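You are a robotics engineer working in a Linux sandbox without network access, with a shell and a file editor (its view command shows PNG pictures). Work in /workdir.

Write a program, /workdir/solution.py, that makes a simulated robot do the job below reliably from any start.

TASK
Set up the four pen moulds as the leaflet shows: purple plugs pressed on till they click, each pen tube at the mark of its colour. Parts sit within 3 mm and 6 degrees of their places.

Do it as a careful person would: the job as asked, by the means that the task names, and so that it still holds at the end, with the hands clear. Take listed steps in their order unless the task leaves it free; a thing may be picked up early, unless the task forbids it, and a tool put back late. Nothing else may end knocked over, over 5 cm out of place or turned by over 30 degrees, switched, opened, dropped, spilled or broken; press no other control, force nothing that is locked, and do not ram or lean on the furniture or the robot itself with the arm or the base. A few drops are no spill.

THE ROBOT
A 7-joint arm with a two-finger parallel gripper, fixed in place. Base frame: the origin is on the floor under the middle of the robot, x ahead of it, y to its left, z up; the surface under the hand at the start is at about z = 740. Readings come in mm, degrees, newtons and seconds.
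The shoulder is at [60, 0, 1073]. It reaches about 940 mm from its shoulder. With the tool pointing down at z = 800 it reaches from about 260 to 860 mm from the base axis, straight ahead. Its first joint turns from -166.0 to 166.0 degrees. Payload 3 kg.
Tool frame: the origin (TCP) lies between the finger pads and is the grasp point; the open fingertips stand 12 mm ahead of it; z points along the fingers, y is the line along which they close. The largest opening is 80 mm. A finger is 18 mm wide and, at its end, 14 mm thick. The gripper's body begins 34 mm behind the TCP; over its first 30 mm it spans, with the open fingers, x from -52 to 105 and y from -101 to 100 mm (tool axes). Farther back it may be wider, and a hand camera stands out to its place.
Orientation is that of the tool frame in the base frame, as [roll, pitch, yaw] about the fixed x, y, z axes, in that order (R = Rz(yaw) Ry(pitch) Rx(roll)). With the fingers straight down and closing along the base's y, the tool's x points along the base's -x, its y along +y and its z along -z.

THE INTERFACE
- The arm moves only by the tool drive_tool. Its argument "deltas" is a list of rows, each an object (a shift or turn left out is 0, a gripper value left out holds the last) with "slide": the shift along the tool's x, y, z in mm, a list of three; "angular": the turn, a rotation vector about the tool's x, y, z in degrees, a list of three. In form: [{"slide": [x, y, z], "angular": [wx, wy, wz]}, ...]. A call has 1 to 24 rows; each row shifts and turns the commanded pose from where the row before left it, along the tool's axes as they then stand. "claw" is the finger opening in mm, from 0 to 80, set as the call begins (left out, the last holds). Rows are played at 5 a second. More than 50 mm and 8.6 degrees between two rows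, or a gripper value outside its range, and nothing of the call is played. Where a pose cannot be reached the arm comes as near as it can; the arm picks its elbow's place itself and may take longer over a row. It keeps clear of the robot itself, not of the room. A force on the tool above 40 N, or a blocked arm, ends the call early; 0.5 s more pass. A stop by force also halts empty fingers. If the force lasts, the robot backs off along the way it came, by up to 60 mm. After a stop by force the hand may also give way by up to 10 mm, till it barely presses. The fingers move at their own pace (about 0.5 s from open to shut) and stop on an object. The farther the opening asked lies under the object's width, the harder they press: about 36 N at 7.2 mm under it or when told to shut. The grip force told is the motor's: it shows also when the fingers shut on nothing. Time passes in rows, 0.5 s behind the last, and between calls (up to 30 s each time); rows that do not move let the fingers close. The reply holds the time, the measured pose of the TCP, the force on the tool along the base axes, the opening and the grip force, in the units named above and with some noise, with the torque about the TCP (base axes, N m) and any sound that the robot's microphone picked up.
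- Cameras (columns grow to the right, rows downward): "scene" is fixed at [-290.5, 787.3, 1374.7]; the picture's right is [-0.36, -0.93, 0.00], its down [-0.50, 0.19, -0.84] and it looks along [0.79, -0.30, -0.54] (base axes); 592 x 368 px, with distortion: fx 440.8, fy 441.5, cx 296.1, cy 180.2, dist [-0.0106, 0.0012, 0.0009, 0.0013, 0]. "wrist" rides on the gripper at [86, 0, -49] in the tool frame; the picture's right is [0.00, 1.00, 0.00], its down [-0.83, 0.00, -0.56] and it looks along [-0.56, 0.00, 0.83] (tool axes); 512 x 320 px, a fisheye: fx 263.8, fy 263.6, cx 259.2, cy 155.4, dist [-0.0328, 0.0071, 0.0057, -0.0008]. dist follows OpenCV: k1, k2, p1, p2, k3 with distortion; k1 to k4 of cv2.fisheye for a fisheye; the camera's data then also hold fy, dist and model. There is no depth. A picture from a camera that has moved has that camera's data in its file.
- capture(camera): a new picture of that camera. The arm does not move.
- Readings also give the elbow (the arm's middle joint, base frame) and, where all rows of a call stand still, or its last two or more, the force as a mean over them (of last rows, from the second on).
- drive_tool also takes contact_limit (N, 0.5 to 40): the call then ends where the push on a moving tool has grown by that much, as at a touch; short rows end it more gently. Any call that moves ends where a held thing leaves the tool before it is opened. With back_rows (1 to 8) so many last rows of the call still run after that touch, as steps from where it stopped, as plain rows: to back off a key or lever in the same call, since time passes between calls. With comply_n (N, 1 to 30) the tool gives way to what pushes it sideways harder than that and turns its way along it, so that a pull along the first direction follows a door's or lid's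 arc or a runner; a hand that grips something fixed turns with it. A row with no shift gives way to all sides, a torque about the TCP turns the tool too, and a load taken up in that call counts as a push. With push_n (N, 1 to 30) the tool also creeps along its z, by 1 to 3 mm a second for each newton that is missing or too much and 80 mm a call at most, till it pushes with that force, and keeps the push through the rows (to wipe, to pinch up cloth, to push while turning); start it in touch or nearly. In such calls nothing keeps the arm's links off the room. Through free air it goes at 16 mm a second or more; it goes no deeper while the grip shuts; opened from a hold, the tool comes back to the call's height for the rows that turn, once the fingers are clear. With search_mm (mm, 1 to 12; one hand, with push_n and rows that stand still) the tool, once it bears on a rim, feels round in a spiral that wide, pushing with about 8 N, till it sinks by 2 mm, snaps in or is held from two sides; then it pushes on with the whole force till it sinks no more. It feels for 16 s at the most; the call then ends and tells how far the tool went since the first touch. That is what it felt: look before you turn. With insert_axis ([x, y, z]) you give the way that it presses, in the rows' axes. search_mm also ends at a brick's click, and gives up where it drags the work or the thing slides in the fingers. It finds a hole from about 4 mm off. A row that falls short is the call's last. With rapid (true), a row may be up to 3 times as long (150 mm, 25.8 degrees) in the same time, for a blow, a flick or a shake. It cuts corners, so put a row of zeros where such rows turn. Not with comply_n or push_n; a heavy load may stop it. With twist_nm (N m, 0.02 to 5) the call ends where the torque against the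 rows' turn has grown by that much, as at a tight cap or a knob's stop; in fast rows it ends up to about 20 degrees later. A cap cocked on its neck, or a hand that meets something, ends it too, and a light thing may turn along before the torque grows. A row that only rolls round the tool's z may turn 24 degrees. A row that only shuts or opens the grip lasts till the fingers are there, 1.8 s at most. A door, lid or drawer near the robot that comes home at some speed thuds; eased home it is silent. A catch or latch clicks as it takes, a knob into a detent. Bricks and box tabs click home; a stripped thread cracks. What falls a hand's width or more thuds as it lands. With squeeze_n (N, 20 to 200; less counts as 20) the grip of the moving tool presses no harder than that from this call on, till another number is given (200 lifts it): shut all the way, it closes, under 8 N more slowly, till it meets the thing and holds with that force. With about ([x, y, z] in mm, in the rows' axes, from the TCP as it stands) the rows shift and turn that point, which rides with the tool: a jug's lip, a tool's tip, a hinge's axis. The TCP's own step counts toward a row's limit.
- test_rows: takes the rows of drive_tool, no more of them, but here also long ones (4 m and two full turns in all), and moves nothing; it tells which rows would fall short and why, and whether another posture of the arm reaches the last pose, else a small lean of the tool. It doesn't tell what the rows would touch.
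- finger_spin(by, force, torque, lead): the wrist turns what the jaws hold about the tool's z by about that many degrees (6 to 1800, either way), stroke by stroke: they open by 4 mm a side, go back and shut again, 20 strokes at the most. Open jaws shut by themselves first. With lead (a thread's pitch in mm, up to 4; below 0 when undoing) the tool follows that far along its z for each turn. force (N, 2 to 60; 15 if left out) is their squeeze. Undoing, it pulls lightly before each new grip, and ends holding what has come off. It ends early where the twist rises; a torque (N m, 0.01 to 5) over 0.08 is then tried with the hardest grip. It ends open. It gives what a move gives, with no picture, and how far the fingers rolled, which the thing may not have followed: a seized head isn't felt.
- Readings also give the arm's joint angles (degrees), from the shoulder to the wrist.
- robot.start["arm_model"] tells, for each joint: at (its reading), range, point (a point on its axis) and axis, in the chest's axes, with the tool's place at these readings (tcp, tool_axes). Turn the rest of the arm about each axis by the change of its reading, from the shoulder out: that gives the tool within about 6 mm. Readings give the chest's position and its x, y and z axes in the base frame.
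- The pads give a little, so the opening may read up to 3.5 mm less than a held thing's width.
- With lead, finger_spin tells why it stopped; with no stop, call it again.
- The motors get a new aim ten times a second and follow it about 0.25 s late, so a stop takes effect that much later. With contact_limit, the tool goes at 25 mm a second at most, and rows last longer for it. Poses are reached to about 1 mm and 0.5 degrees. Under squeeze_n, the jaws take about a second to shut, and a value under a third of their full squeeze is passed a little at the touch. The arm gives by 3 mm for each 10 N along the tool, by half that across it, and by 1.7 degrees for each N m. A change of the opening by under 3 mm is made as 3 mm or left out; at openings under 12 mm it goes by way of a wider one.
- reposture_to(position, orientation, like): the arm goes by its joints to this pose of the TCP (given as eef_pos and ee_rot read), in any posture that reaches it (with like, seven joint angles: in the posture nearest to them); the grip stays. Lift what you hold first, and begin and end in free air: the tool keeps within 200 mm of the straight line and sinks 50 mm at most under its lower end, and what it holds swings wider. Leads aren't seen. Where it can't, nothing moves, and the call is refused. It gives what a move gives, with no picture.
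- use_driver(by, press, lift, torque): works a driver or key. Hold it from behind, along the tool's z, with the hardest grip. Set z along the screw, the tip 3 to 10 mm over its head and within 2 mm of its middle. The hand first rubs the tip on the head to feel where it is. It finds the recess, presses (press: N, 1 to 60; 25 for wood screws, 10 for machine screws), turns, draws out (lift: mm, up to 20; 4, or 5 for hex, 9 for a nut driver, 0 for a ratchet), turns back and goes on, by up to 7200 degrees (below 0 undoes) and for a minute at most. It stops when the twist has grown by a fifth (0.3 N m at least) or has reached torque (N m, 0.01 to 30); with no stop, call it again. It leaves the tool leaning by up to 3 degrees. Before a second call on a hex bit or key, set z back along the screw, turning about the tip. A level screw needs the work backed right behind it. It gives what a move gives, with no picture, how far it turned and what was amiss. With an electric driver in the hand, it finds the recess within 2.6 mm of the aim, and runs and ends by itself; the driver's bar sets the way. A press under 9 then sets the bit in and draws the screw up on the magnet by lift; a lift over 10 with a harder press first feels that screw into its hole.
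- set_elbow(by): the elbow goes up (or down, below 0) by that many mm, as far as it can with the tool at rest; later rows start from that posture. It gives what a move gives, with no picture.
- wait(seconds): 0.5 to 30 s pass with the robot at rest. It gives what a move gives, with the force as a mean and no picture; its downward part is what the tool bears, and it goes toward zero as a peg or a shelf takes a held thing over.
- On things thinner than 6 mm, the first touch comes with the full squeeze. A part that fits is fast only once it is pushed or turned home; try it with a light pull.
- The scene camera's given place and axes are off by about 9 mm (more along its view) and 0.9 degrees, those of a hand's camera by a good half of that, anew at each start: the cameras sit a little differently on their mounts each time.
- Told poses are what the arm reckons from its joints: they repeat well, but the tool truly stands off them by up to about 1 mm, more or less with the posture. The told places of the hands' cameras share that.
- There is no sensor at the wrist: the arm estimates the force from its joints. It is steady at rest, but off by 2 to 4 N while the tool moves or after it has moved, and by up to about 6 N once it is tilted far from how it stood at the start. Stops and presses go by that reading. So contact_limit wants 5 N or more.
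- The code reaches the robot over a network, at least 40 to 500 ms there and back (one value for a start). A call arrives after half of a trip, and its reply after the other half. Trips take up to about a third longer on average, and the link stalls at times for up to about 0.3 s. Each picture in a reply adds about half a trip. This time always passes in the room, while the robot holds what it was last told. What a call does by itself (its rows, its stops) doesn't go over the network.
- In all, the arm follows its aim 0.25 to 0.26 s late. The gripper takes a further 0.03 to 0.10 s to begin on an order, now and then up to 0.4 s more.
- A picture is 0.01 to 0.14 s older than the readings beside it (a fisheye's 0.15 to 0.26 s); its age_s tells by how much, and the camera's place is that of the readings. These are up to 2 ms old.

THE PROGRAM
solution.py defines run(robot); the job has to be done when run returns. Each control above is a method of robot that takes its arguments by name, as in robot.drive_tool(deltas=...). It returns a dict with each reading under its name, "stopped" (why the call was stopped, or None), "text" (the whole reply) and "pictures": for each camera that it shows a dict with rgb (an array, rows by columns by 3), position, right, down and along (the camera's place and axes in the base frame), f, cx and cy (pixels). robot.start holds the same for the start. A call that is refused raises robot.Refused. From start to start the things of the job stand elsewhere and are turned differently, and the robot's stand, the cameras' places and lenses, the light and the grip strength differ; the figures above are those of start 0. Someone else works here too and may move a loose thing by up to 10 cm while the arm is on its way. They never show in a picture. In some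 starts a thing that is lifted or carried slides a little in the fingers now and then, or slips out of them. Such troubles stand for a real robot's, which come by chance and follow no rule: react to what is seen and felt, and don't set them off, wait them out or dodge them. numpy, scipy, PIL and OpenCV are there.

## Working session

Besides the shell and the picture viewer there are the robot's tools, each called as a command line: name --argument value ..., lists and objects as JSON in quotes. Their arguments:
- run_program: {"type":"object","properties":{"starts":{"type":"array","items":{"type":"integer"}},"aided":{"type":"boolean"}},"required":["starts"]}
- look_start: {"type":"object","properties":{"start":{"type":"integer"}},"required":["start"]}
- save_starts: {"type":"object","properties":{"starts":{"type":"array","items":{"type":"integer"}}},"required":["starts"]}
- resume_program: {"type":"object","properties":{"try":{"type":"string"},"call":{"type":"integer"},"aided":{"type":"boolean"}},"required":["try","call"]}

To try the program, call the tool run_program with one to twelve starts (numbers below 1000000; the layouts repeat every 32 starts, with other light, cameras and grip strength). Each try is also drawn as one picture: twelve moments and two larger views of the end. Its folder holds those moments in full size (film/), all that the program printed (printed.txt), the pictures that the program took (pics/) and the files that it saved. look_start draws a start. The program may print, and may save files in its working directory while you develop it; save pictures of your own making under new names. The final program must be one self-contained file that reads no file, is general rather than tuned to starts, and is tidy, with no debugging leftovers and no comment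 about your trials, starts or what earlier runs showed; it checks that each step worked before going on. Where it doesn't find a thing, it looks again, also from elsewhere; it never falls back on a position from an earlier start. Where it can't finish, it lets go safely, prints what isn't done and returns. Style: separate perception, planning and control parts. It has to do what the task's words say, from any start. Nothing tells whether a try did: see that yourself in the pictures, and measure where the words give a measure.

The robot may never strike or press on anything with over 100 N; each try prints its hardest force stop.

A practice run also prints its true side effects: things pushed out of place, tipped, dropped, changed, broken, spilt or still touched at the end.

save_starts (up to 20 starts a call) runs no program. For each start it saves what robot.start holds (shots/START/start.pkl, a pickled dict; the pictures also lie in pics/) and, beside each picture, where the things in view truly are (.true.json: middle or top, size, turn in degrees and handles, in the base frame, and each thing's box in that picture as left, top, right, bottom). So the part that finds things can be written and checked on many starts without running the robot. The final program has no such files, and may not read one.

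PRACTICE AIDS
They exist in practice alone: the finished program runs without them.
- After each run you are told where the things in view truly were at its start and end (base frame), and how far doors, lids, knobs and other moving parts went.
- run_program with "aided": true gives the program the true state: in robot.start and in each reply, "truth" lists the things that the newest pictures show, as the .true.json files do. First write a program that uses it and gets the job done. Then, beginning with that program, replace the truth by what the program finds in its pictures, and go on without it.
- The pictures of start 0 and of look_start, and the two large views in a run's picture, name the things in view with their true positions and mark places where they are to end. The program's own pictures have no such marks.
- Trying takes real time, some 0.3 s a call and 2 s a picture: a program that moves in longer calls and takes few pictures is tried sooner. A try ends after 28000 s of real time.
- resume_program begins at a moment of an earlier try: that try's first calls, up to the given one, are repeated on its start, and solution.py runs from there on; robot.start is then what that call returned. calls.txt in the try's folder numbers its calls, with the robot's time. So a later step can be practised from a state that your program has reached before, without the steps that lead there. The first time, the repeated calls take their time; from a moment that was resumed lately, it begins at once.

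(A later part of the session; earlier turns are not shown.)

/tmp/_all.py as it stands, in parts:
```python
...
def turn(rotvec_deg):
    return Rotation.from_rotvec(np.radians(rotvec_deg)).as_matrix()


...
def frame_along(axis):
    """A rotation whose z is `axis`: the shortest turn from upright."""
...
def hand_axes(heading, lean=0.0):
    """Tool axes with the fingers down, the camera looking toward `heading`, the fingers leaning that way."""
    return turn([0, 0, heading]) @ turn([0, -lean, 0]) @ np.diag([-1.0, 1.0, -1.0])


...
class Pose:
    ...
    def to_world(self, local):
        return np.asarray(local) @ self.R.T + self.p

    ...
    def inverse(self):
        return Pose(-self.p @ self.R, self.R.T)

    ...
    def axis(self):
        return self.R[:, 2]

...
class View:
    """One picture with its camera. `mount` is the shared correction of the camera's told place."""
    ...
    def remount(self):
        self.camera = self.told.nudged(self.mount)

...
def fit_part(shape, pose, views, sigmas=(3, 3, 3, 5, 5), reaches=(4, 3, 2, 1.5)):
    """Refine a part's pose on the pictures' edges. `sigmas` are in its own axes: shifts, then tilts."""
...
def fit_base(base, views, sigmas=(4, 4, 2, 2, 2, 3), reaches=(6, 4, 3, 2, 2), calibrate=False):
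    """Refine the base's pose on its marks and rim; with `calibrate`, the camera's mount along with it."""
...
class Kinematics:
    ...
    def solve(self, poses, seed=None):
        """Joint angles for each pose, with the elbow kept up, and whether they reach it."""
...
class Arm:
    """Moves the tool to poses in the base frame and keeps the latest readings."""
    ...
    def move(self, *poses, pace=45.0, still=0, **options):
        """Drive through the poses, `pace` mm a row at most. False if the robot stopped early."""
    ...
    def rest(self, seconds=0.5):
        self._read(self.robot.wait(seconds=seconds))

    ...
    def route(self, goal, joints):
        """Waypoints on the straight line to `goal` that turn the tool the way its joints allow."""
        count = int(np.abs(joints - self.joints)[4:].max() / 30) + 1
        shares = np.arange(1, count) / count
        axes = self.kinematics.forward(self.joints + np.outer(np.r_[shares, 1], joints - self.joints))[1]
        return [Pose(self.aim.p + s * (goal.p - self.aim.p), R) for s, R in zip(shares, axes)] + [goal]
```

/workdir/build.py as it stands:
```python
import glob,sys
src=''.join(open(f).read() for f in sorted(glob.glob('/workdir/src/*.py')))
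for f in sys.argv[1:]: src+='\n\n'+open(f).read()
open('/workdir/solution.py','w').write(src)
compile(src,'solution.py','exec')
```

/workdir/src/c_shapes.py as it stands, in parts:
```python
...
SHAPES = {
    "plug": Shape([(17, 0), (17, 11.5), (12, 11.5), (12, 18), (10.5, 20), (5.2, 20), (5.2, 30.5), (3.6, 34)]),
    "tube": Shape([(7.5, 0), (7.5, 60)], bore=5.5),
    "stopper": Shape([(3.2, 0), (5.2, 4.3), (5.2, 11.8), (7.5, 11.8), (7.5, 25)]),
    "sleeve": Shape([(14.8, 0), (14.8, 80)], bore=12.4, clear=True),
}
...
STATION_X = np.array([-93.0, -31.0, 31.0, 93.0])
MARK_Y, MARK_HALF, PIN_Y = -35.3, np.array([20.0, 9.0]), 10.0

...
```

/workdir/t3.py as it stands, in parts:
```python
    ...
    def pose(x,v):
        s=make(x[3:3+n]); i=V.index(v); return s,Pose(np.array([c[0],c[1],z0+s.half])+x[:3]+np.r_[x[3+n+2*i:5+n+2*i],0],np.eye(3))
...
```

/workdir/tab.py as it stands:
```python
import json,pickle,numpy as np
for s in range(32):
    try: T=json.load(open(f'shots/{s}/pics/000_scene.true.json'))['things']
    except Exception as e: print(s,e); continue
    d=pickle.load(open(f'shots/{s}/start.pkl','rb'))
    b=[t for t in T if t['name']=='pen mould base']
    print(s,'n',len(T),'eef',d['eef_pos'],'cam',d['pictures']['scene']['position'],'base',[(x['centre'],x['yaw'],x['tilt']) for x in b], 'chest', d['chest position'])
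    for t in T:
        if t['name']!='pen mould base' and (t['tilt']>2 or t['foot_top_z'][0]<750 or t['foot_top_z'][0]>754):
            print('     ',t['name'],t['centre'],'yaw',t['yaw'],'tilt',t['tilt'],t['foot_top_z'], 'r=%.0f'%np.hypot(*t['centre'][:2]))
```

```bash
cd /workdir && python3 tab.py | cut -c1-170; cat shots/25/pics/000_scene.true.json | head -c 3500
```

```text
0 n 16 eef [514.1, 99.2, 1014.9] cam [-290.5  787.3 1374.7] base [([430.0, 533.0, 766.0], -153.0, 1)] chest [-0.2, -0.0, 1072.8]
      top stopper [837.0, 335.0, 747.0] yaw -41.0 tilt 91 [737.0, 758.0] r=902
      top stopper [651.0, 555.0, 752.0] yaw -103.0 tilt 0 [740.0, 765.0] r=855
1 n 16 eef [480.8, 19.4, 1064.4] cam [   5.4 -527.3 1468.3] base [([603.0, -79.0, 766.0], -174.0, 1)] chest [0.1, -0.1, 1073.0]
      clear sleeve [455.0, -390.0, 755.0] yaw -95.0 tilt 90 [740.0, 770.0] r=599
      top stopper [749.0, -200.0, 752.0] yaw -173.0 tilt 0 [740.0, 765.0] r=775
2 n 16 eef [503.6, 8.4, 1048.6] cam [ 138.7 -523.8 1678. ] base [([555.0, -35.0, 765.0], 6.0, 0)] chest [-0.1, -0.0, 1072.9]
      top stopper [679.0, -372.0, 747.0] yaw 84.0 tilt 91 [737.0, 758.0] r=774
      pen tube [530.0, 408.0, 748.0] yaw 179.0 tilt 90 [736.0, 759.0] r=669
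      top stopper [706.0, -260.0, 752.0] yaw 27.0 tilt 0 [740.0, 765.0] r=752
      top stopper [432.0, -206.0, 748.0] yaw 91.0 tilt 91 [738.0, 757.0] r=479
      clear sleeve [746.0, -455.0, 755.0] yaw -136.0 tilt 90 [734.0, 775.0] r=874
3 n 16 eef [362.7, 243.1, 1103.9] cam [-349.   802.6 1616. ] base [([516.0, 293.0, 766.0], 129.0, 4)] chest [0.2, -0.1, 1073.0]
      clear sleeve [937.0, 16.0, 754.0] yaw -135.0 tilt 90 [736.0, 772.0] r=937
4 n 16 eef [425.3, 0.3, 1047.4] cam [-511.2  744.9 1624. ] base [([466.0, 474.0, 767.0], -156.0, 0)] chest [0.0, 0.2, 1073.0]
      clear sleeve [770.0, 47.0, 754.0] yaw -135.0 tilt 90 [736.0, 772.0] r=771
      top stopper [692.0, 437.0, 752.0] yaw -104.0 tilt 0 [740.0, 765.0] r=818
5 n 16 eef [419.2, 244.0, 1086.7] cam [  62.5 -468.4 1451.9] base [([629.0, 2.0, 767.0], -73.0, 0)] chest [0.0, 0.1, 1073.1]
      top stopper [761.0, -215.0, 747.0] yaw 83.0 tilt 91 [739.0, 756.0] r=791
      top stopper [737.0, -127.0, 752.0] yaw 86.0 tilt 0 [740.0, 765.0] r=748
      clear sleeve [761.0, -340.0, 754.0] yaw 91.0 tilt 90 [736.0, 772.0] r=833
6 n 16 eef [440.9, 177.9, 1088.0] cam [-229.6  419.  1555.2] base [([471.0, 509.0, 766.0], -150.0, 1)] chest [0.0, -0.2, 1073.1]
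      top stopper [790.0, 311.0, 747.0] yaw 136.0 tilt 91 [737.0, 758.0] r=849
      pen tube [115.0, 733.0, 770.0] yaw -176.0 tilt 0 [740.0, 800.0] r=742
      top stopper [834.0, 219.0, 747.0] yaw 52.0 tilt 91 [737.0, 758.0] r=862
      foot plug [228.0, 537.0, 763.0] yaw -56.0 tilt 30 [738.0, 788.0] r=583
7 n 16 eef [448.6, 252.3, 1061.2] cam [-322.4 1094.9 1873.4] base [([559.0, -12.0, 766.0], 26.0, 1)] chest [-0.1, 0.0, 1073.2]
      pen tube [531.0, 458.0, 748.0] yaw 2.0 tilt 90 [738.0, 757.0] r=701
      clear sleeve [627.0, -471.0, 755.0] yaw 0.0 tilt 90 [738.0, 772.0] r=784
      top stopper [743.0, -139.0, 752.0] yaw 127.0 tilt 0 [740.0, 765.0] r=756
      clear sleeve [747.0, -201.0, 755.0] yaw 93.0 tilt 90 [737.0, 772.0] r=774
      foot plug [492.0, 219.0, 763.0] yaw -153.0 tilt 33 [736.0, 789.0] r=539
      foot plug [493.0, 152.0, 764.0] yaw -88.0 tilt 33 [740.0, 788.0] r=516
8 n 16 eef [304.0, 429.8, 1084.8] cam [-399.2  611.6 1398.2] base [([370.0, 522.0, 767.0], -45.0, 0)] chest [0.1, 0.2, 1073.0]
      top stopper [330.0, 385.0, 747.0] yaw 134.0 tilt 91 [739.0, 756.0] r=507
      clear sleeve [458.0, 259.0, 755.0] yaw -45.0 tilt 90 [739.0, 771.0] r=526
      top stopper [584.0, 519.0, 752.0] yaw -81.0 tilt 0 [740.0, 765.0] r=781
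      clear sleeve [754.0, 390.0, 755.0] yaw 131.0 tilt 90 [736.0, 774.0] r=849
      pen tube [81.0, 663.0, 748.0] yaw -46.0 tilt 90 [738.0, 757.0] r=668
      top stopper [679.0, 206.0, 747.0] yaw 50.0 tilt 91 [739.0, 756.0] r=710
      clear sleeve [557.0, 151.0, 754.0] yaw 138.0 tilt 90 [736.0, 772.0] r=577
9 n 16 eef [452.0, -134.2, 1073.8] cam [ 101.4  344.4 1430.7] base [([568.0, -176.0, 766.0], -11.0, 1)] chest [-0.2, -0.1, 1073.2]
      top stopper [661.0, -478.0, 752.0] yaw 141.0 tilt 0 [740.0, 765.0] r=816
10 n 16 eef [445.4, 333.7, 1089.9] cam [ 291.2 -568.  1718.2] base [([582.0, 381.0, 767.0], -45.0, 0)] chest [0.1, 0.2, 1073.0]
      top stopper [533.0, 294.0, 747.0] yaw -44.0 tilt 91 [737.0, 758.0] r=609
      pen tube [307.0, 744.0, 748.0] yaw -141.0 tilt 90 [738.0, 758.0] r=805
      clear sleeve [880.0, 329.0, 754.0] yaw 135.0 tilt 90 [736.0, 772.0] r=939
      clear sleeve [632.0, 136.0, 755.0] yaw 136.0 tilt 90 [738.0, 772.0] r=646
11 n 16 eef [421.4, 314.3, 1060.3] cam [-511.8  730.7 1737.7] base [([391.0, 434.0, 765.0], -150.0, 1)] chest [0.1, -0.0, 1073.0]
      clear sleeve [427.0, 293.0, 755.0] yaw -46.0 tilt 90 [736.0, 774.0] r=518
      pen tube [168.0, 742.0, 748.0] yaw -138.0 tilt 90 [738.0, 757.0] r=761
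      top stopper [650.0, 136.0, 752.0] yaw -47.0 tilt 0 [740.0, 765.0] r=664
      clear sleeve [661.0, 51.0, 755.0] yaw -46.0 tilt 90 [736.0, 773.0] r=663
12 n 16 eef [435.0, 29.0, 1072.6] cam [ -57.7  313.3 1654.1] base [([453.0, 408.0, 766.0], -142.0, 1)] chest [-0.1, 0.0, 1072.8]
      top stopper [722.0, 38.0, 747.0] yaw 128.0 tilt 91 [739.0, 756.0] r=723
      clear sleeve [530.0, 170.0, 755.0] yaw -44.0 tilt 90 [734.0, 776.0] r=557
      top stopper [611.0, 481.0, 752.0] yaw 97.0 tilt 0 [740.0, 765.0] r=778
      clear sleeve [667.0, 48.0, 755.0] yaw 132.0 tilt 90 [734.0, 776.0] r=669
      foot plug [301.0, 467.0, 763.0] yaw -48.0 tilt 33 [739.0, 788.0] r=556
13 n 16 eef [309.2, 373.8, 1100.7] cam [-344.2  528.8 1426. ] base [([553.0, 412.0, 766.0], -132.0, 1)] chest [0.1, -0.1, 1072.8]
      top stopper [801.0, 300.0, 747.0] yaw -38.0 tilt 91 [739.0, 756.0] r=855
      clear sleeve [673.0, 60.0, 754.0] yaw -10.0 tilt 90 [736.0, 772.0] r=676
      top stopper [347.0, 428.0, 752.0] yaw -93.0 tilt 0 [740.0, 765.0] r=551
      top stopper [539.0, 563.0, 747.0] yaw -50.0 tilt 91 [739.0, 756.0] r=779
      foot plug [256.0, 507.0, 763.0] yaw -86.0 tilt 26 [737.0, 789.0] r=568
14 n 16 eef [367.6, -144.2, 1083.6] cam [-310.2  261.7 1436.3] base [([579.0, 338.0, 766.0], 40.0, 1)] chest [0.0, 0.1, 1072.9]
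      pen tube [315.0, 733.0, 748.0] yaw 44.0 tilt 90 [739.0, 757.0] r=798
      clear sleeve [708.0, 88.0, 755.0] yaw 132.0 tilt 90 [736.0, 774.0] r=713
15 n 16 eef [373.5, 209.0, 1097.5] cam [ -91.2  693.9 1434.8] base [([553.0, 385.0, 767.0], 87.0, 0)] chest [0.0, -0.1, 1072.9]
      clear sleeve [880.0, 255.0, 755.0] yaw 137.0 tilt 90 [738.0, 772.0] r=916
16 n 16 eef [426.1, -250.2, 1020.0] cam [ 302.7  688.4 1362.5] base [([543.0, -54.0, 766.0], 175.0, 1)] chest [0.3, 0.1, 1073.1]
      clear sleeve [756.0, -361.0, 754.0] yaw -90.0 tilt 90 [736.0, 772.0] r=838
      clear sleeve [455.0, -340.0, 755.0] yaw -90.0 tilt 90 [734.0, 776.0] r=568
      foot plug [464.0, 204.0, 751.0] yaw 74.0 tilt 120 [726.0, 777.0] r=507
17 n 16 eef [259.6, -391.8, 1037.3] cam [  56.4  456.2 1450.5] base [([625.0, -118.0, 766.0], -159.0, 1)] chest [0.0, 0.1, 1072.8]
      top stopper [795.0, -311.0, 752.0] yaw 50.0 tilt 0 [740.0, 765.0] r=854
      clear sleeve [555.0, -558.0, 754.0] yaw 162.0 tilt 90 [736.0, 772.0] r=787
18 n 16 eef [465.0, -142.1, 1048.5] cam [ -35.6  358.7 1606.9] base [([644.0, 388.0, 766.0], 38.0, 1)] chest [0.0, -0.0, 1073.2]
      top stopper [423.0, 358.0, 748.0] yaw -57.0 tilt 91 [738.0, 757.0] r=554
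19 n 16 eef [549.6, 20.9, 1070.6] cam [-197.4  504.6 1362. ] base [([520.0, 297.0, 767.0], -27.0, 0)] chest [-0.1, 0.0, 1072.9]
      top stopper [852.0, 44.0, 747.0] yaw -131.0 tilt 91 [737.0, 758.0] r=853
      clear sleeve [889.0, 32.0, 755.0] yaw 37.0 tilt 90 [739.0, 771.0] r=890
      top stopper [617.0, 144.0, 747.0] yaw 138.0 tilt 91 [737.0, 758.0] r=634
      top stopper [694.0, 428.0, 752.0] yaw 70.0 tilt 0 [740.0, 765.0] r=815
      foot plug [306.0, 427.0, 752.0] yaw -90.0 tilt 120 [723.0, 780.0] r=525
20 n 16 eef [357.8, 430.2, 1029.9] cam [ 443.   273.9 1834.7] base [([555.0, 396.0, 766.0], 50.0, 1)] chest [0.0, 0.2, 1073.0]
      pen tube [144.0, 719.0, 748.0] yaw -128.0 tilt 90 [738.0, 757.0] r=733
21 n 16 eef [475.7, 23.0, 1101.6] cam [ -30.5  479.2 1537.9] base [([531.0, 8.0, 767.0], -90.0, 0)] chest [0.1, 0.1, 1073.1]
      pen tube [560.0, 458.0, 748.0] yaw 178.0 tilt 90 [736.0, 759.0] r=723
      clear sleeve [569.0, -463.0, 755.0] yaw 177.0 tilt 90 [735.0, 775.0] r=734
      top stopper [672.0, -38.0, 752.0] yaw -64.0 tilt 0 [740.0, 765.0] r=673
      top stopper [651.0, -464.0, 747.0] yaw -4.0 tilt 91 [739.0, 756.0] r=799
22 n 16 eef [177.9, -336.9, 1100.4] cam [ 205.9 -593.2 1722.2] base [([594.0, -271.0, 767.0], -146.0, 0)] chest [0.0, 0.2, 1073.1]
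      top stopper [504.0, -518.0, 752.0] yaw -74.0 tilt 0 [740.0, 765.0] r=723
      clear sleeve [454.0, -493.0, 755.0] yaw -85.0 tilt 90 [738.0, 772.0] r=670
      pen tube [533.0, 284.0, 748.0] yaw 0.0 tilt 90 [738.0, 757.0] r=604
      clear sleeve [458.0, -565.0, 755.0] yaw -89.0 tilt 90 [735.0, 775.0] r=727
23 n 16 eef [311.1, -269.8, 1020.0] cam [  79.9  544.8 1402.8] base [([517.0, -107.0, 765.0], 168.0, 1)] chest [-0.2, -0.2, 1073.1]
      pen tube [529.0, 308.0, 748.0] yaw 1.0 tilt 90 [736.0, 759.0] r=612
      top stopper [743.0, -354.0, 752.0] yaw 153.0 tilt 0 [740.0, 765.0] r=823
      clear sleeve [440.0, -394.0, 754.0] yaw 85.0 tilt 90 [733.0, 775.0] r=591
      pen tube [475.0, 204.0, 748.0] yaw 90.0 tilt 90 [736.0, 759.0] r=517
24 n 16 eef [343.6, -342.3, 1097.5] cam [  54.5  406.6 1538.7] base [([545.0, -55.0, 767.0], 89.0, 0)] chest [-0.1, -0.2, 1073.1]
      pen tube [654.0, 387.0, 770.0] yaw 105.0 tilt 0 [740.0, 800.0] r=760
      foot plug [444.0, 201.0, 752.0] yaw -171.0 tilt 120 [724.0, 780.0] r=487
25 n 16 eef [375.6, 172.4, 1067.7] cam [ 189.4 -385.1 1592.4] base [([655.0, 80.0, 766.0], 3.0, 1)] chest [0.0, -0.2, 1073.1]
26 n 16 eef [379.0, -399.5, 1035.1] cam [  88.   625.1 1377. ] base [([522.0, -12.0, 765.0], 174.0, 1)] chest [-0.1, 0.0, 1073.0]
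      pen tube [656.0, 360.0, 748.0] yaw 1.0 tilt 90 [738.0, 757.0] r=748
      clear sleeve [459.0, -298.0, 755.0] yaw -88.0 tilt 90 [736.0, 774.0] r=547
      top stopper [746.0, -304.0, 752.0] yaw 55.0 tilt 0 [740.0, 765.0] r=806
      foot plug [463.0, 88.0, 752.0] yaw -141.0 tilt 120 [724.0, 779.0] r=471
27 n 16 eef [400.4, -141.0, 1037.8] cam [ 661.3 -268.4 1672.6] base [([600.0, 293.0, 767.0], -46.0, 0)] chest [-0.1, -0.2, 1072.9]
      top stopper [497.0, 257.0, 747.0] yaw -48.0 tilt 91 [737.0, 758.0] r=560
      pen tube [276.0, 606.0, 748.0] yaw -137.0 tilt 90 [738.0, 757.0] r=666
      top stopper [595.0, 159.0, 748.0] yaw 116.0 tilt 91 [737.0, 758.0] r=616
      clear sleeve [785.0, -69.0, 755.0] yaw 136.0 tilt 90 [736.0, 774.0] r=788
      clear sleeve [908.0, 235.0, 754.0] yaw -46.0 tilt 90 [736.0, 772.0] r=938
28 n 16 eef [407.8, -262.2, 1024.9] cam [  47.8  434.2 1495.5] base [([561.0, -28.0, 766.0], -15.0, 1)] chest [-0.0, -0.1, 1073.2]
      top stopper [755.0, -334.0, 747.0] yaw -97.0 tilt 91 [739.0, 756.0] r=826
      top stopper [640.0, -261.0, 765.0] yaw -9.0 tilt 7 [751.0, 778.0] r=691
29 n 16 eef [418.1, -79.6, 1034.1] cam [ 215.   621.1 1421.7] base [([520.0, -10.0, 765.0], -123.0, 3)] chest [0.1, -0.1, 1073.0]
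      clear sleeve [564.0, -521.0, 755.0] yaw -179.0 tilt 90 [735.0, 774.0] r=768
      top stopper [453.0, -311.0, 747.0] yaw -83.0 tilt 91 [737.0, 758.0] r=549
30 n 16 eef [199.8, 377.9, 1105.1] cam [ 261.5  -21.4 2067.9] base [([470.0, 314.0, 765.0], 24.0, 4)] chest [-0.0, 0.0, 1073.1]
      pen tube [255.0, 489.0, 748.0] yaw -44.0 tilt 90 [736.0, 759.0] r=551
      top stopper [677.0, 38.0, 747.0] yaw 134.0 tilt 91 [739.0, 756.0] r=678
31 n 16 eef [457.4, 36.9, 1018.0] cam [ 239.9  754.7 1458.9] base [([581.0, 8.0, 767.0], -90.0, 0)] chest [0.0, -0.1, 1073.2]
      pen tube [661.0, 458.0, 748.0] yaw 0.0 tilt 90 [738.0, 757.0] r=804
      top stopper [512.0, -421.0, 752.0] yaw 165.0 tilt 0 [740.0, 765.0] r=663
      pen tube [549.0, 437.0, 770.0] yaw -60.0 tilt 0 [740.0, 800.0] r=702
      clear sleeve [747.0, -151.0, 754.0] yaw 94.0 tilt 90 [736.0, 772.0] r=762
      top stopper [497.0, -69.0, 752.0] yaw -8.0 tilt 0 [740.0, 765.0] r=502
      clear sleeve [760.0, -342.0, 755.0] yaw 90.0 tilt 90 [736.0, 774.0] r=833
{"time_s": 0.0, "things": [{"name": "pen mould base", "centre": [655.0, 80.0, 766.0], "size": [260.0, 90.0, 30.0], "yaw": 3.0, "tilt": 1, "foot_top_z": [749.0, 782.0], "box": [216, 122, 305, 211]}, {"name": "pen tube", "centre": [747.0, 362.0, 782.0], "size": [16.0, 16.0, 60.0], "yaw": -69.0, "tilt": 0, "foot_top_z": [752.0, 812.0], "box": [200, 82, 209, 102]}, {"name": "top stopper", "centre": [808.0, -224.0, 764.0], "size": [15.0, 15.0, 25.0], "yaw": 144.0, "tilt": 0, "foot_top_z": [752.0, 777.0], "box": [396, 175, 403, 185]}, {"name": "clear sleeve", "centre": [628.0, -363.0, 792.0], "size": [30.0, 30.0, 80.0], "yaw": 140.0, "tilt": 0, "foot_top_z": [752.0, 832.0], "box": [409, 247, 432, 277]}, {"name": "pen tube", "centre": [711.0, 367.0, 782.0], "size":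 [16.0, 16.0, 60.0], "yaw": 123.0, "tilt": 0, "foot_top_z": [752.0, 812.0], "box": [190, 89, 198, 107]}, {"name": "top stopper", "centre": [683.0, -2.0, 764.0], "size": [15.0, 15.0, 25.0], "yaw": -78.0, "tilt": 0, "foot_top_z": [752.0, 777.0], "box": [292, 166, 299, 175]}, {"name": "clear sleeve", "centre": [617.0, -205.0, 792.0], "size": [30.0, 30.0, 80.0], "yaw": -26.0, "tilt": 0, "foot_top_z": [752.0, 832.0], "box": [344, 211, 361, 241]}, {"name": "pen tube", "centre": [761.0, 325.0, 782.0], "size": [16.0, 16.0, 60.0], "yaw": -114.0, "tilt": 0, "foot_top_z": [752.0, 812.0], "box": [213, 85, 221, 105]}, {"name": "top stopper", "centre": [779.0, -82.0, 764.0], "size": [15.0, 15.0, 25.0], "yaw": -70.0, "tilt": 0, "foot_top_z": [752.0, 777.0], "box": [340, 156, 347, 165]}, {"name": "clear sleeve", "centre": [692.0, -316.0, 792.0], "size": [30.0, 30.0, 80.0], "yaw": -117.0, "tilt": 0, "foot_top_z": [752.0, 832.0], "box": [404, 214, 425, 244]}, {"name": "pen tube", "centre": [683.0, 324.0, 782.0], "size": [16.0, 16.0, 60.0], "yaw": -88.0, "tilt": 0, "foot_top_z": [752.0, 812.0], "box": [194, 101, 203, 121]}, {"name": "top stopper", "centre": [742.0, -2.0, 764.0], "size": [15.0, 15.0, 25.0], "yaw": 19.0, "tilt": 0, "foot_top_z": [752.0, 777.0], "box": [306, 151, 313, 160]}, {"name": "clear sleeve", "centre": [644.0, -142.0, 792.0], "size": [30.0, 30.0, 80.0], "yaw": 48.0, "tilt": 0, "foot_top_z": [752.0, 832.0], "box": [327, 188, 342, 219]}, {"name": "foot plug", "centre": [597.0, 295.0, 769.0], "size": [34.0, 34.0, 34.0], "yaw": -70.0, "tilt": 0, "foot_top_z": [752.0, 786.0], "box": [179, 133, 193, 147]}, {"name": "foot plug", "centre": [645.0, 227.0, 769.0], "size": [34.0, 34.0, 34.0], "yaw": -59.0, "tilt": 0, "foot_top_z": [752.0, 786.0], "box": [210, 133, 224, 147]}, {"name":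 "foot plug", "centre": [745.0, 252.0, 769.0], "size": [34.0, 34.0, 34.0], "yaw": 50.0, "tilt": 0, "foot_top_z": [752.0, 786.0], "box": [228, 107, 241, 121]}]}
```

look_start --start 25

```text
time_s: 0.0
eef_pos: [375.6, 172.4, 1067.7]
ee_rot: [180.0, 0.0, -180.0]
wrist_force: [0.0, 0.0, 0.0]
ft_torque: [0.0, 0.0, 0.0]
finger_gap: 80.0
grasp_force: 0.1
joint angles: [26.6, -33.6, 1.9, 151.6, 1.2, 62.0, 27.6]
elbow: [-35.9, -45.0, 1382.0]
chest position: [0.0, -0.2, 1073.1]
chest axes: [[1.0, 0.0, 0.0], [0.0, 1.0, 0.0], [0.0, 0.0, 1.0]]
pictures: runs/009_start25/pics/000_scene.png, runs/009_start25/pics/000_wrist.png
```

View /workdir/runs/009_start25/pics/000_scene.png

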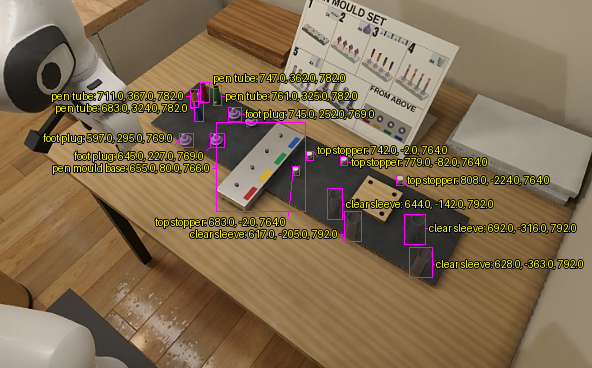

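View /workdir/start0/pics/000_scene.png

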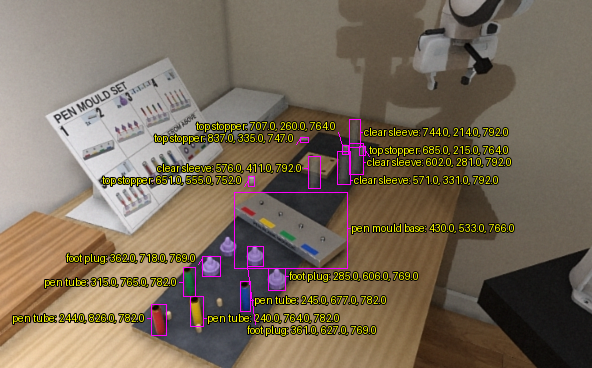

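```bash
cd /workdir && sed -i 's/np.array(\[20.0, 9.0\]), 10.0/np.array([20.0, 9.0]), 8.1/' src/c_shapes.py && grep -n PIN_Y src/c_shapes.py && cat > x1.py <<'EOF'
import pickle
def run(robot):
    arm=Arm(robot); K=arm.kinematics
    T=robot.start['truth']; LOG=[]
    def go(g):
        q,ok=K.solve([g]); arm.move(*arm.route(g,q[0]))
        if arm.stopped or np.linalg.norm(arm.pose.p-g.p)>3: print('short',arm.stopped,ok)
    def look(name):
        arm.rest(); r=robot.capture(camera='wrist'); pic=r['pictures']['wrist']
        LOG.append(dict(name=name,pic=pic,p=arm.pose.p,R=arm.pose.R,gap=arm.gap,q=arm.joints,truth=r['truth']))
        return View(pic,arm.mount,arm.pose,arm.gap)
    def say(n): print(n,np.round(arm.pose.p,1),'F',np.round(arm.force,1),'gap',arm.gap,arm.stopped, [l for l in arm.text.split('\n') if 'ound' in l or 'lick' in l])
    t=[t for t in T if t['name']=='pen mould base'][0]
    B=Pose(np.array(t['centre'])+[0,0,7],turn([0,0,t['yaw']]))
    az=np.degrees(np.arctan2(B.p[1],B.p[0])); V=[]
    for h,l,d in [(110,0,220),(90,-25,220),(50,10,230),(0,-25,210),(0,15,250),(-50,10,230),(-80,-25,220),(-90,0,220)]:
        R=hand_axes(az+h,l); go(Pose(B.p-d*R@[-.562,0,.827]-R@[86,0,-49],R)); V.append(look('c'))
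    B,f=fit_base(B,V,reaches=(16,12,8,6,4,3,2,2),calibrate=True); arm.mount+=f.x[6:]
    for v in V: v.remount()
    print('base',B.p.round(1),B.heading,B.axis.round(3),arm.mount.round(2))
    def put(kind,c,k,below,hz,seat,open_,force):
        S=SHAPES[kind]; c=np.array(c,float); R=hand_axes(0)
        go(Pose(np.r_[arm.aim.p[:2],930],arm.aim.R)); go(Pose(np.r_[c[:2],930],R)); arm.move(claw=open_)
        top=c+[0,0,S.half]
        go(Pose(top+[-25,0,60],R)); v1=look(kind+'_a'); go(Pose(top+[0,0,22],R)); v2=look(kind+'_b')
        P,f=fit_part(S,Pose(c,np.eye(3)),[v1,v2],sigmas=(2,2,0,0,0)); print(kind,k,'fit-truth',(P.p-c).round(1),round(f.support,2))
        arm.move(Pose(np.r_[P.p[:2],top[2]-below],R),pace=12)
        arm.move(claw=0,still=3); say(' grip')
        held=arm.pose.inverse()@Pose(P.p,np.eye(3))
        arm.move(Pose(np.r_[P.p[:2],930],R)); look(kind+'_h')
        pin=B.to_world([STATION_X[k],PIN_Y,0])
        R=hand_axes(B.heading)
        up=S.length-below
        go(Pose(np.r_[pin[:2],930],R)); go(Pose(pin+[0,0,up+hz+15],R)); arm.move(Pose(pin+[0,0,up+hz+4],R),pace=5); look(kind+'_o'); say(' over'); z0=pin[2]+up
        print('  err',(arm.pose.p-pin).round(1)[:2])
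        z=hz+4
        while z>seat-12:
            z-=2.5 if z<seat+16 else 8
            arm.move(Pose(pin+[0,0,up+z],R),pace=4,still=2); print('   cmd %.1f is %.1f'%(z,arm.pose.p[2]-z0),np.round(arm.force,1),arm.stopped,[l for l in arm.text.split('\n') if 'ound' in l or 'lick' in l])
            if arm.stopped or abs(arm.force[2])>force: break
        look(kind+'_i')
        arm.move(arm.pose); arm.move(claw=open_,still=2); look(kind+'_r'); arm.move(Pose(arm.aim.p+[0,0,50],R)); look(kind+'_u')
    by=lambda n:[t['centre'] for t in T if t['name']==n]
    try:
        put('plug',by('foot plug')[0],1,10.2,8,0,50,30)
        put('tube',by('pen tube')[0],1,12,34,20,35,25)
        put('stopper',by('top stopper')[1],1,1,80,68.2,35,25)
        put('sleeve',by('clear sleeve')[1],1,8,93,11.5,50,20)
    finally:
        pickle.dump(dict(views=LOG,start=robot.start,mount=arm.mount,B=(B.p,B.R)),open('data.pkl','wb'))
EOF
python3 build.py x1.py
```

```text
75:MARK_Y, MARK_HALF, PIN_Y = -35.3, np.array([20.0, 9.0]), 8.1
```

run_program --starts '[25]' --aided true

```text
start 25: the program ran to its end; ended at 217 s after 185 calls; force stops 0; side effects: none; picture: runs/010_start25/film.png
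truly, at the start (base frame, mm): pen mould base middle [655.0, 80.0, 766.0], turned 3.0 degrees; pen tube middle [747.0, 362.0, 782.0], turned -69.0 degrees; top stopper middle [808.0, -224.0, 764.0], turned 144.0 degrees; clear sleeve middle [628.0, -363.0, 792.0], turned 140.0 degrees; pen tube middle [711.0, 367.0, 782.0], turned 123.0 degrees; top stopper middle [683.0, -2.0, 764.0], turned -78.0 degrees; clear sleeve middle [617.0, -205.0, 792.0], turned -26.0 degrees; pen tube middle [761.0, 325.0, 782.0], turned -114.0 degrees; top stopper middle [779.0, -82.0, 764.0], turned -70.0 degrees; clear sleeve middle [692.0, -316.0, 792.0], turned -117.0 degrees; pen tube middle [683.0, 324.0, 782.0], turned -88.0 degrees; top stopper middle [742.0, -2.0, 764.0], turned 19.0 degrees; clear sleeve middle [644.0, -142.0, 792.0], turned 48.0 degrees; foot plug middle [597.0, 295.0, 769.0], turned -70.0 degrees; foot plug middle [645.0, 227.0, 769.0], turned -59.0 degrees; foot plug middle [745.0, 252.0, 769.0], turned 50.0 degrees
truly, at the end (base frame, mm): pen mould base middle [656.0, 80.0, 766.0], turned 2.0 degrees; pen tube middle [624.0, 86.0, 822.0], turned -72.0 degrees; top stopper middle [808.0, -224.0, 764.0], turned 144.0 degrees; clear sleeve middle [629.0, -362.0, 792.0], turned 140.0 degrees; pen tube middle [711.0, 367.0, 782.0], turned 123.0 degrees; top stopper middle [623.0, 87.0, 854.0], turned -78.0 degrees; clear sleeve middle [624.0, 86.0, 823.0], turned -24.0 degrees; pen tube middle [762.0, 325.0, 782.0], turned -114.0 degrees; top stopper middle [779.0, -82.0, 764.0], turned -70.0 degrees; clear sleeve middle [692.0, -316.0, 792.0], turned -117.0 degrees; pen tube middle [684.0, 324.0, 782.0], turned -88.0 degrees; top stopper middle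 [743.0, -2.0, 764.0], turned 19.0 degrees; clear sleeve middle [644.0, -142.0, 792.0], turned 48.0 degrees; foot plug middle [624.0, 86.0, 789.0], turned -68.0 degrees; foot plug middle [646.0, 227.0, 769.0], turned -59.0 degrees; foot plug middle [745.0, 252.0, 769.0], turned 50.0 degrees
 is 1.6 [-2.1 -0.9 11.1] None []
   cmd -5.5 is 1.7 [-4.  -1.2 15.8] None []
   cmd -8.0 is 0.6 [-8.  -2.8 20.2] None []
   cmd -10.5 is 0.6 [-9.9 -3.1 25.7] None []
   cmd -13.0 is 0.6 [-12.7  -3.4  32.6] None []
tube 1 fit-truth [ 0.3 -0.   0. ] 0.7
 grip [747.8 362.2 804.6] F [ 0.6 -1.   7.1] gap 14.9 None []
 over [623.3  86.7 857.4] F [ 2.5 -0.1 -0.4] gap 14.9 None []
  err [-0.8  0.2]
   cmd 30.0 is 29.5 [ 2.3 -0.7 -0.7] None []
   cmd 27.5 is 27.4 [ 2.  -0.5 -0.2] None []
   cmd 25.0 is 25.3 [ 1.8 -0.5  0.6] None []
   cmd 22.5 is 25.3 [-0.2 -0.9  6.8] None []
   cmd 20.0 is 25.3 [-0.1  0.  10.5] None []
   cmd 17.5 is 25.4 [-1.2 -1.6 17. ] None []
   cmd 15.0 is 25.3 [-2.  -1.7 21. ] None []
   cmd 12.5 is 23.1 [-1.5 -0.4 22.9] None []
   cmd 10.0 is 20.1 [-1.6  0.  21.1] None []
   cmd 7.5 is 18.5 [-0.6  0.2 24.9] None []
stopper 1 fit-truth [ 0.2 -0.5  0. ] 0.96
 grip [682.2  -3.  775. ] F [-0.5 -1.8  0.6] gap 13.3 None []
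 over [623.1  86.8 879.4] F [0.3 0.2 0. ] gap 13.3 None []
  err [-1.   0.3]
   cmd 81.5 is 81.1 [ 0.3 -0.1  0.3] None []
   cmd 79.0 is 78.8 [0.4 0.2 0.3] None []
   cmd 76.5 is 76.3 [-0.2  0.1  0.7] None []
   cmd 74.0 is 73.9 [0.3 0.3 0.6] None []
   cmd 71.5 is 71.0 [1.  0.4 0.4] None []
   cmd 69.0 is 69.2 [ 0.4 -0.5  2.7] None []
   cmd 66.5 is 69.1 [-0.2 -0.7  7. ] None []
   cmd 64.0 is 69.0 [-1.3 -0.6 13.2] None []
   cmd 61.5 is 68.9 [-2.2 -1.  17.7] None []
   cmd 59.0 is 68.8 [-2.6 -1.5 21.8] None []
   cmd 56.5 is 68.7 [-3.4 -1.4 28.1] None []
sleeve 1 fit-truth [0.5 0.4 0. ] 0.69
 grip [ 616.8 -204.4  823.3] F [ 0.3 -1.4  0.1] gap 29.1 None []
 over [623.5  86.6 939.8] F [ 0.5 -1.  -1.9] gap 29.1 None []
  err [-0.6  0.1]
   cmd 89.0 is 87.8 [ 0.8 -1.  -1.4] None []
   cmd 81.0 is 80.2 [ 0.5 -1.2 -1.9] None []
   cmd 73.0 is 72.2 [-0.2 -1.  -3. ] None []
   cmd 65.0 is 63.4 [-0.9 -0.4 -1.8] None []
   cmd 57.0 is 55.6 [ 0.  -1.  -0.9] None []
   cmd 49.0 is 47.7 [ 0.4 -1.3 -0.3] None []
   cmd 41.0 is 39.3 [ 1.5 -1.8 -0.5] None []
   cmd 33.0 is 31.8 [ 1.5 -2.   0. ] None []
   cmd 25.0 is 23.4 [ 1.6 -0.9 -0.2] None []
   cmd 22.5 is 20.9 [ 1.5 -0.9 -0.6] None []
   cmd 20.0 is 18.2 [ 1.4 -0.7 -0.5] None []
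   cmd 17.5 is 15.8 [ 2.  -0.4  0.2] None []
   cmd 15.0 is 13.1 [ 1.7 -0.8  0.1] None []
   cmd 12.5 is 11.1 [ 1.7 -1.3  1.4] None []
   cmd 10.0 is 11.1 [-0.3 -1.7  7.1] None []
   cmd 7.5 is 11.1 [-1.9 -1.7 11.8] None []
   cmd 5.0 is 11.1 [-4.1 -1.9 18.6] None []
   cmd 2.5 is 11.0 [-4.  -2.  22.5] None []
```

```bash
cd /workdir && head -18 runs/010_start25/printed.txt; grep -i -n -E "click|sound|heard" runs/010_start25/calls.txt | head; sed -n 40,50p runs/010_start25/calls.txt | cut -c1-250
```

```text
base [655.4  79.7 772.1] 2.3986521768227527 [-0.014  0.003  1.   ] [-5.99 -1.65  5.38  0.21 -0.3   0.21]
plug 1 fit-truth [ 0.1 -0.   0. ] 0.96
 grip [597.2 294.7 775.7] F [ 0.  -0.3  1.5] gap 22.6 None []
 over [623.8  86.5 807.2] F [-0.1 -1.  -0.2] gap 22.6 None []
  err [-0.3  0. ]
   cmd 9.5 is 9.6 [ 0.  -1.6 -0.1] None []
   cmd 7.0 is 7.0 [ 0.4 -1.7  0.1] None []
   cmd 4.5 is 4.4 [ 0.4 -1.1  0. ] None []
   cmd 2.0 is 2.0 [ 0.1 -1.3  0.4] None []
   cmd -0.5 is 1.8 [-0.6 -1.5  4.3] None []
   cmd -3.0 is 1.6 [-2.1 -0.9 11.1] None []
   cmd -5.5 is 1.7 [-4.  -1.2 15.8] None []
   cmd -8.0 is 0.6 [-8.  -2.8 20.2] None []
   cmd -10.5 is 0.6 [-9.9 -3.1 25.7] None []
   cmd -13.0 is 0.6 [-12.7  -3.4  32.6] None []
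tube 1 fit-truth [ 0.3 -0.   0. ] 0.7
 grip [747.8 362.2 804.6] F [ 0.6 -1.   7.1] gap 14.9 None []
 over [623.3  86.7 857.4] F [ 2.5 -0.1 -0.4] gap 14.9 None []
40 49.8 s drive_tool
41 51.1 s drive_tool
42 52.3 s wait
43 52.5 s capture
44 53.9 s drive_tool
45 55.2 s drive_tool
46 56.5 s drive_tool
47 57.8 s drive_tool
48 59.1 s drive_tool
49 60.4 s drive_tool
50 61.7 s drive_tool
```

View /workdir/runs/010_start25/film.png

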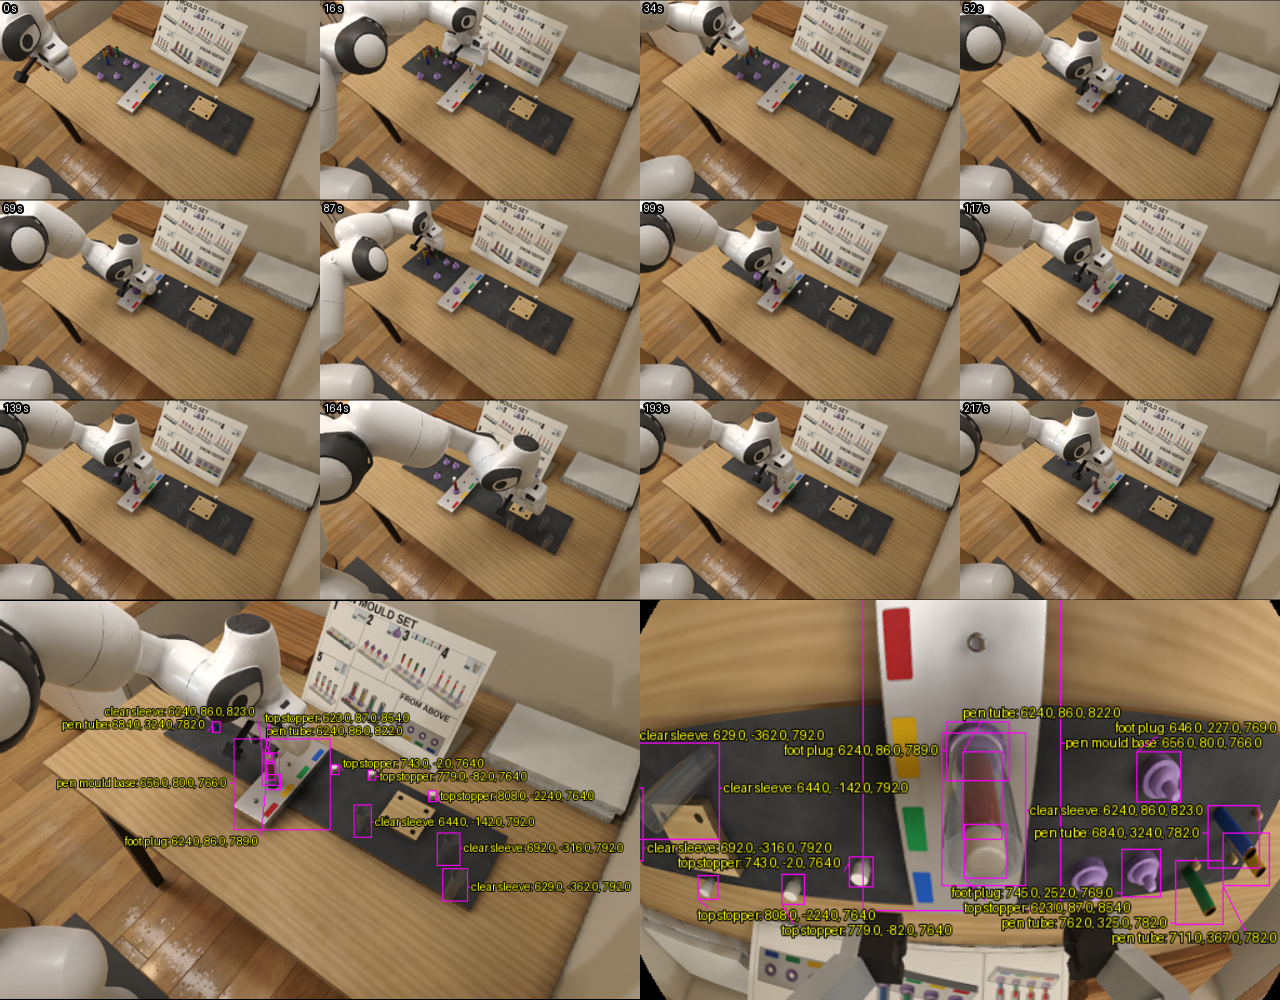

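```bash
cd /workdir
python3 - <<'EOF'
s=open('x1.py').read()
a=s.index("    def put(")
s=s[:a]+'''    def put(kind,c,k,below,hz,seat,open_,force):
        nonlocal B
        S=SHAPES[kind]; c=np.array(c,float); R=hand_axes(az)
        go(Pose(np.r_[arm.aim.p[:2],930],arm.aim.R)); go(Pose(np.r_[c[:2],930],R)); arm.move(claw=open_)
        top=c+[0,0,S.half]
        go(Pose(top+[0,0,60],R)); v1=look(kind+'_a'); go(Pose(top+[0,0,22],R)); v2=look(kind+'_b')
        P,f=fit_part(S,Pose(c,np.eye(3)),[v1,v2],sigmas=(2,2,0,0,0))
        arm.move(Pose(np.r_[P.p[:2],top[2]-below],R),pace=12)
        arm.move(claw=0,still=3)
        arm.move(Pose(np.r_[P.p[:2],930],R)); look(kind+'_h')
        pin=B.to_world([STATION_X[k],PIN_Y,0]); n=B.axis
        R=frame_along(n)@hand_axes(az)
        up=S.length-below
        go(Pose(np.r_[pin[:2],930],R)); go(Pose(pin+n*(up+hz+15),R)); arm.move(Pose(pin+n*(up+hz+4),R),pace=5); look(kind+'_o')
        print('pin',k,pin.round(1))
        z=4
        while z>-26:
            z-=3
            arm.move(Pose(pin+n*(up+z),R),pace=4,still=2); print('   cmd %.1f'%z,(arm.pose.p-pin-n*up).round(1),np.round(arm.force,1),arm.stopped,[l for l in arm.text.split('\\n') if l.split(':')[0] not in KEYS])
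            if arm.stopped or abs(arm.force[2])>force: break
        look(kind+'_i'); t=[t for t in LOG[-1]['truth'] if t['name']=='pen mould base']; print(t and (t[0]['centre'],t[0]['yaw'],t[0]['tilt']))
        arm.move(arm.pose); arm.move(claw=open_,still=2); look(kind+'_r'); arm.move(Pose(arm.aim.p+[0,0,50],R)); 
        W=[]
        for h,l,d in [(50,10,230),(0,-25,210),(-50,10,230)]:
            R=hand_axes(az+h,l); go(Pose(B.p-d*R@[-.562,0,.827]-R@[86,0,-49],R)); W.append(look('c'))
        B,f=fit_base(B,W); print('base',B.p.round(1),round(B.heading,1),B.axis.round(3))
        print([t['centre'] for t in LOG[-1]['truth'] if t['name']=='foot plug'])
    KEYS=[l.split(':')[0] for l in arm.text.split('\\n')]
    by=lambda n:[t['centre'] for t in T if t['name']==n]
    try:
        for c,k in zip(by('foot plug'),(0,3,1)): put('plug',c,k,10.2,8,0,50,27)
    finally:
        pickle.dump(dict(views=LOG,start=robot.start,mount=arm.mount,B=(B.p,B.R)),open('data.pkl','wb'))
'''
open('x2.py','w').write(s)
EOF
python3 build.py x2.py
```

```text
(no output)
```

run_program --starts '[30]' --aided true

```text
start 30: the program ran to its end; ended at 221 s after 146 calls; force stops 0; side effects: none; picture: runs/011_start30/film.png
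truly, at the start (base frame, mm): pen mould base middle [470.0, 314.0, 765.0], turned 24.0 degrees; pen tube middle [342.0, 612.0, 782.0], turned 64.0 degrees; top stopper middle [742.0, 50.0, 764.0], turned 93.0 degrees; clear sleeve middle [759.0, 162.0, 792.0], turned -114.0 degrees; pen tube middle [286.0, 571.0, 782.0], turned -2.0 degrees; top stopper middle [670.0, 304.0, 764.0], turned -141.0 degrees; clear sleeve middle [617.0, 235.0, 792.0], turned 151.0 degrees; pen tube middle [380.0, 621.0, 782.0], turned -45.0 degrees; top stopper middle [656.0, 363.0, 764.0], turned 93.0 degrees; clear sleeve middle [804.0, 33.0, 792.0], turned -7.0 degrees; pen tube middle [255.0, 489.0, 748.0], turned -44.0 degrees; top stopper middle [677.0, 38.0, 747.0], turned 134.0 degrees; clear sleeve middle [873.0, 83.0, 792.0], turned -10.0 degrees; foot plug middle [381.0, 530.0, 769.0], turned 45.0 degrees; foot plug middle [354.0, 438.0, 769.0], turned -6.0 degrees; foot plug middle [427.0, 575.0, 769.0], turned 45.0 degrees
truly, at the end (base frame, mm): pen mould base middle [471.0, 314.0, 765.0], turned 24.0 degrees; pen tube middle [343.0, 613.0, 782.0], turned 64.0 degrees; top stopper middle [742.0, 50.0, 764.0], turned 93.0 degrees; clear sleeve middle [759.0, 162.0, 792.0], turned -114.0 degrees; pen tube middle [287.0, 571.0, 782.0], turned -2.0 degrees; top stopper middle [671.0, 304.0, 764.0], turned -141.0 degrees; clear sleeve middle [617.0, 235.0, 792.0], turned 151.0 degrees; pen tube middle [380.0, 622.0, 782.0], turned -45.0 degrees; top stopper middle [656.0, 363.0, 764.0], turned 93.0 degrees; clear sleeve middle [804.0, 33.0, 792.0], turned -7.0 degrees; top stopper middle [677.0, 38.0, 747.0], turned 134.0 degrees; clear sleeve middle [874.0, 83.0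, 792.0], turned -10.0 degrees; foot plug middle [381.0, 283.0, 782.0], turned 45.0 degrees; foot plug middle [551.0, 357.0, 796.0], turned -5.0 degrees; foot plug middle [438.0, 308.0, 787.0], turned 45.0 degrees; foot plug middle [474.0, 537.0, 769.0], turned -86.0 degrees
381.5 282.4 764.9]
   cmd 1.0 [-0.  -0.2  3. ] [-2.4  1.1  5.7] None ["joints allow a turn about the tool's z of: [160.0, -270.0]"]
   cmd -2.0 [ 0.1 -0.   3. ] [-2.3 -0.3 11.8] None ["joints allow a turn about the tool's z of: [160.0, -270.0]"]
   cmd -5.0 [-0.3  0.5  1.5] [-3.6 -2.6 18.5] None ["joints allow a turn about the tool's z of: [160.0, -270.0]", 'heard: snap']
   cmd -8.0 [0.1 0.5 0.7] [-6.7 -2.3 24.6] None ["joints allow a turn about the tool's z of: [160.0, -270.0]"]
   cmd -11.0 [0.2 0.6 0.6] [-8.8 -4.3 32.6] None ["joints allow a turn about the tool's z of: [160.0, -270.0]"]
([470.0, 314.0, 765.0], 24.0, 4)
base [470.1 312.7 771.5] 24.0 [-0.052 -0.059  0.997]
[[380.0, 282.0, 782.0], [354.0, 438.0, 769.0], [427.0, 575.0, 769.0]]
pin 3 [551.5 357.8 778.4]
   cmd 1.0 [0.1 0.5 1.2] [-0.8 -0.1  0.8] None ["joints allow a turn about the tool's z of: [160.0, -250.0]"]
   cmd -2.0 [ 1.   1.2 -1.7] [-0.6  0.6  0.7] None ["joints allow a turn about the tool's z of: [160.0, -250.0]"]
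   cmd -5.0 [ 1.   1.5 -2.6] [-0.7  0.9  4.9] None ["joints allow a turn about the tool's z of: [160.0, -250.0]"]
   cmd -8.0 [ 1.4  1.8 -3. ] [-2.4 -0.2 10.8] None ["joints allow a turn about the tool's z of: [160.0, -250.0]"]
   cmd -11.0 [ 1.2  1.8 -3.3] [-3.1 -0.5 15.3] None ["joints allow a turn about the tool's z of: [160.0, -250.0]"]
   cmd -14.0 [ 1.2  1.9 -4.8] [-5.5 -1.  19.6] None ["joints allow a turn about the tool's z of: [160.0, -250.0]", 'heard: snap']
   cmd -17.0 [ 1.3  2.  -4.8] [-9.7 -4.5 27.3] None ["joints allow a turn about the tool's z of: [160.0, -250.0]"]
([471.0, 315.0, 765.0], 24.0, 1)
base [470.3 313.  771.7] 23.9 [-0.052 -0.058  0.997]
[[381.0, 282.0, 782.0], [550.0, 357.0, 796.0], [427.0, 575.0, 769.0]]
pin 1 [438.7 307.9 769.7]
   cmd 1.0 [0.5 1.  2.3] [-0.8 -0.5  4.2] None ["joints allow a turn about the tool's z of: [160.0, -260.0]"]
   cmd -2.0 [0.8 1.2 2.2] [-3.2 -2.4 13.6] None ["joints allow a turn about the tool's z of: [160.0, -260.0]"]
   cmd -5.0 [0.9 1.2 2.1] [-4.5 -3.4 18.4] None ["joints allow a turn about the tool's z of: [160.0, -260.0]"]
   cmd -8.0 [0.6 1.  0.6] [-6.9 -4.3 22.5] None ["joints allow a turn about the tool's z of: [160.0, -260.0]", 'heard: snap']
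   cmd -11.0 [0.8 1.2 0.3] [-9.8 -7.4 31.3] None ["joints allow a turn about the tool's z of: [160.0, -260.0]"]
([470.0, 314.0, 765.0], 24.0, 4)
base [470.6 313.1 771.5] 23.8 [-0.053 -0.057  0.997]
[[381.0, 283.0, 782.0], [551.0, 357.0, 796.0], [438.0, 308.0, 787.0]]
```

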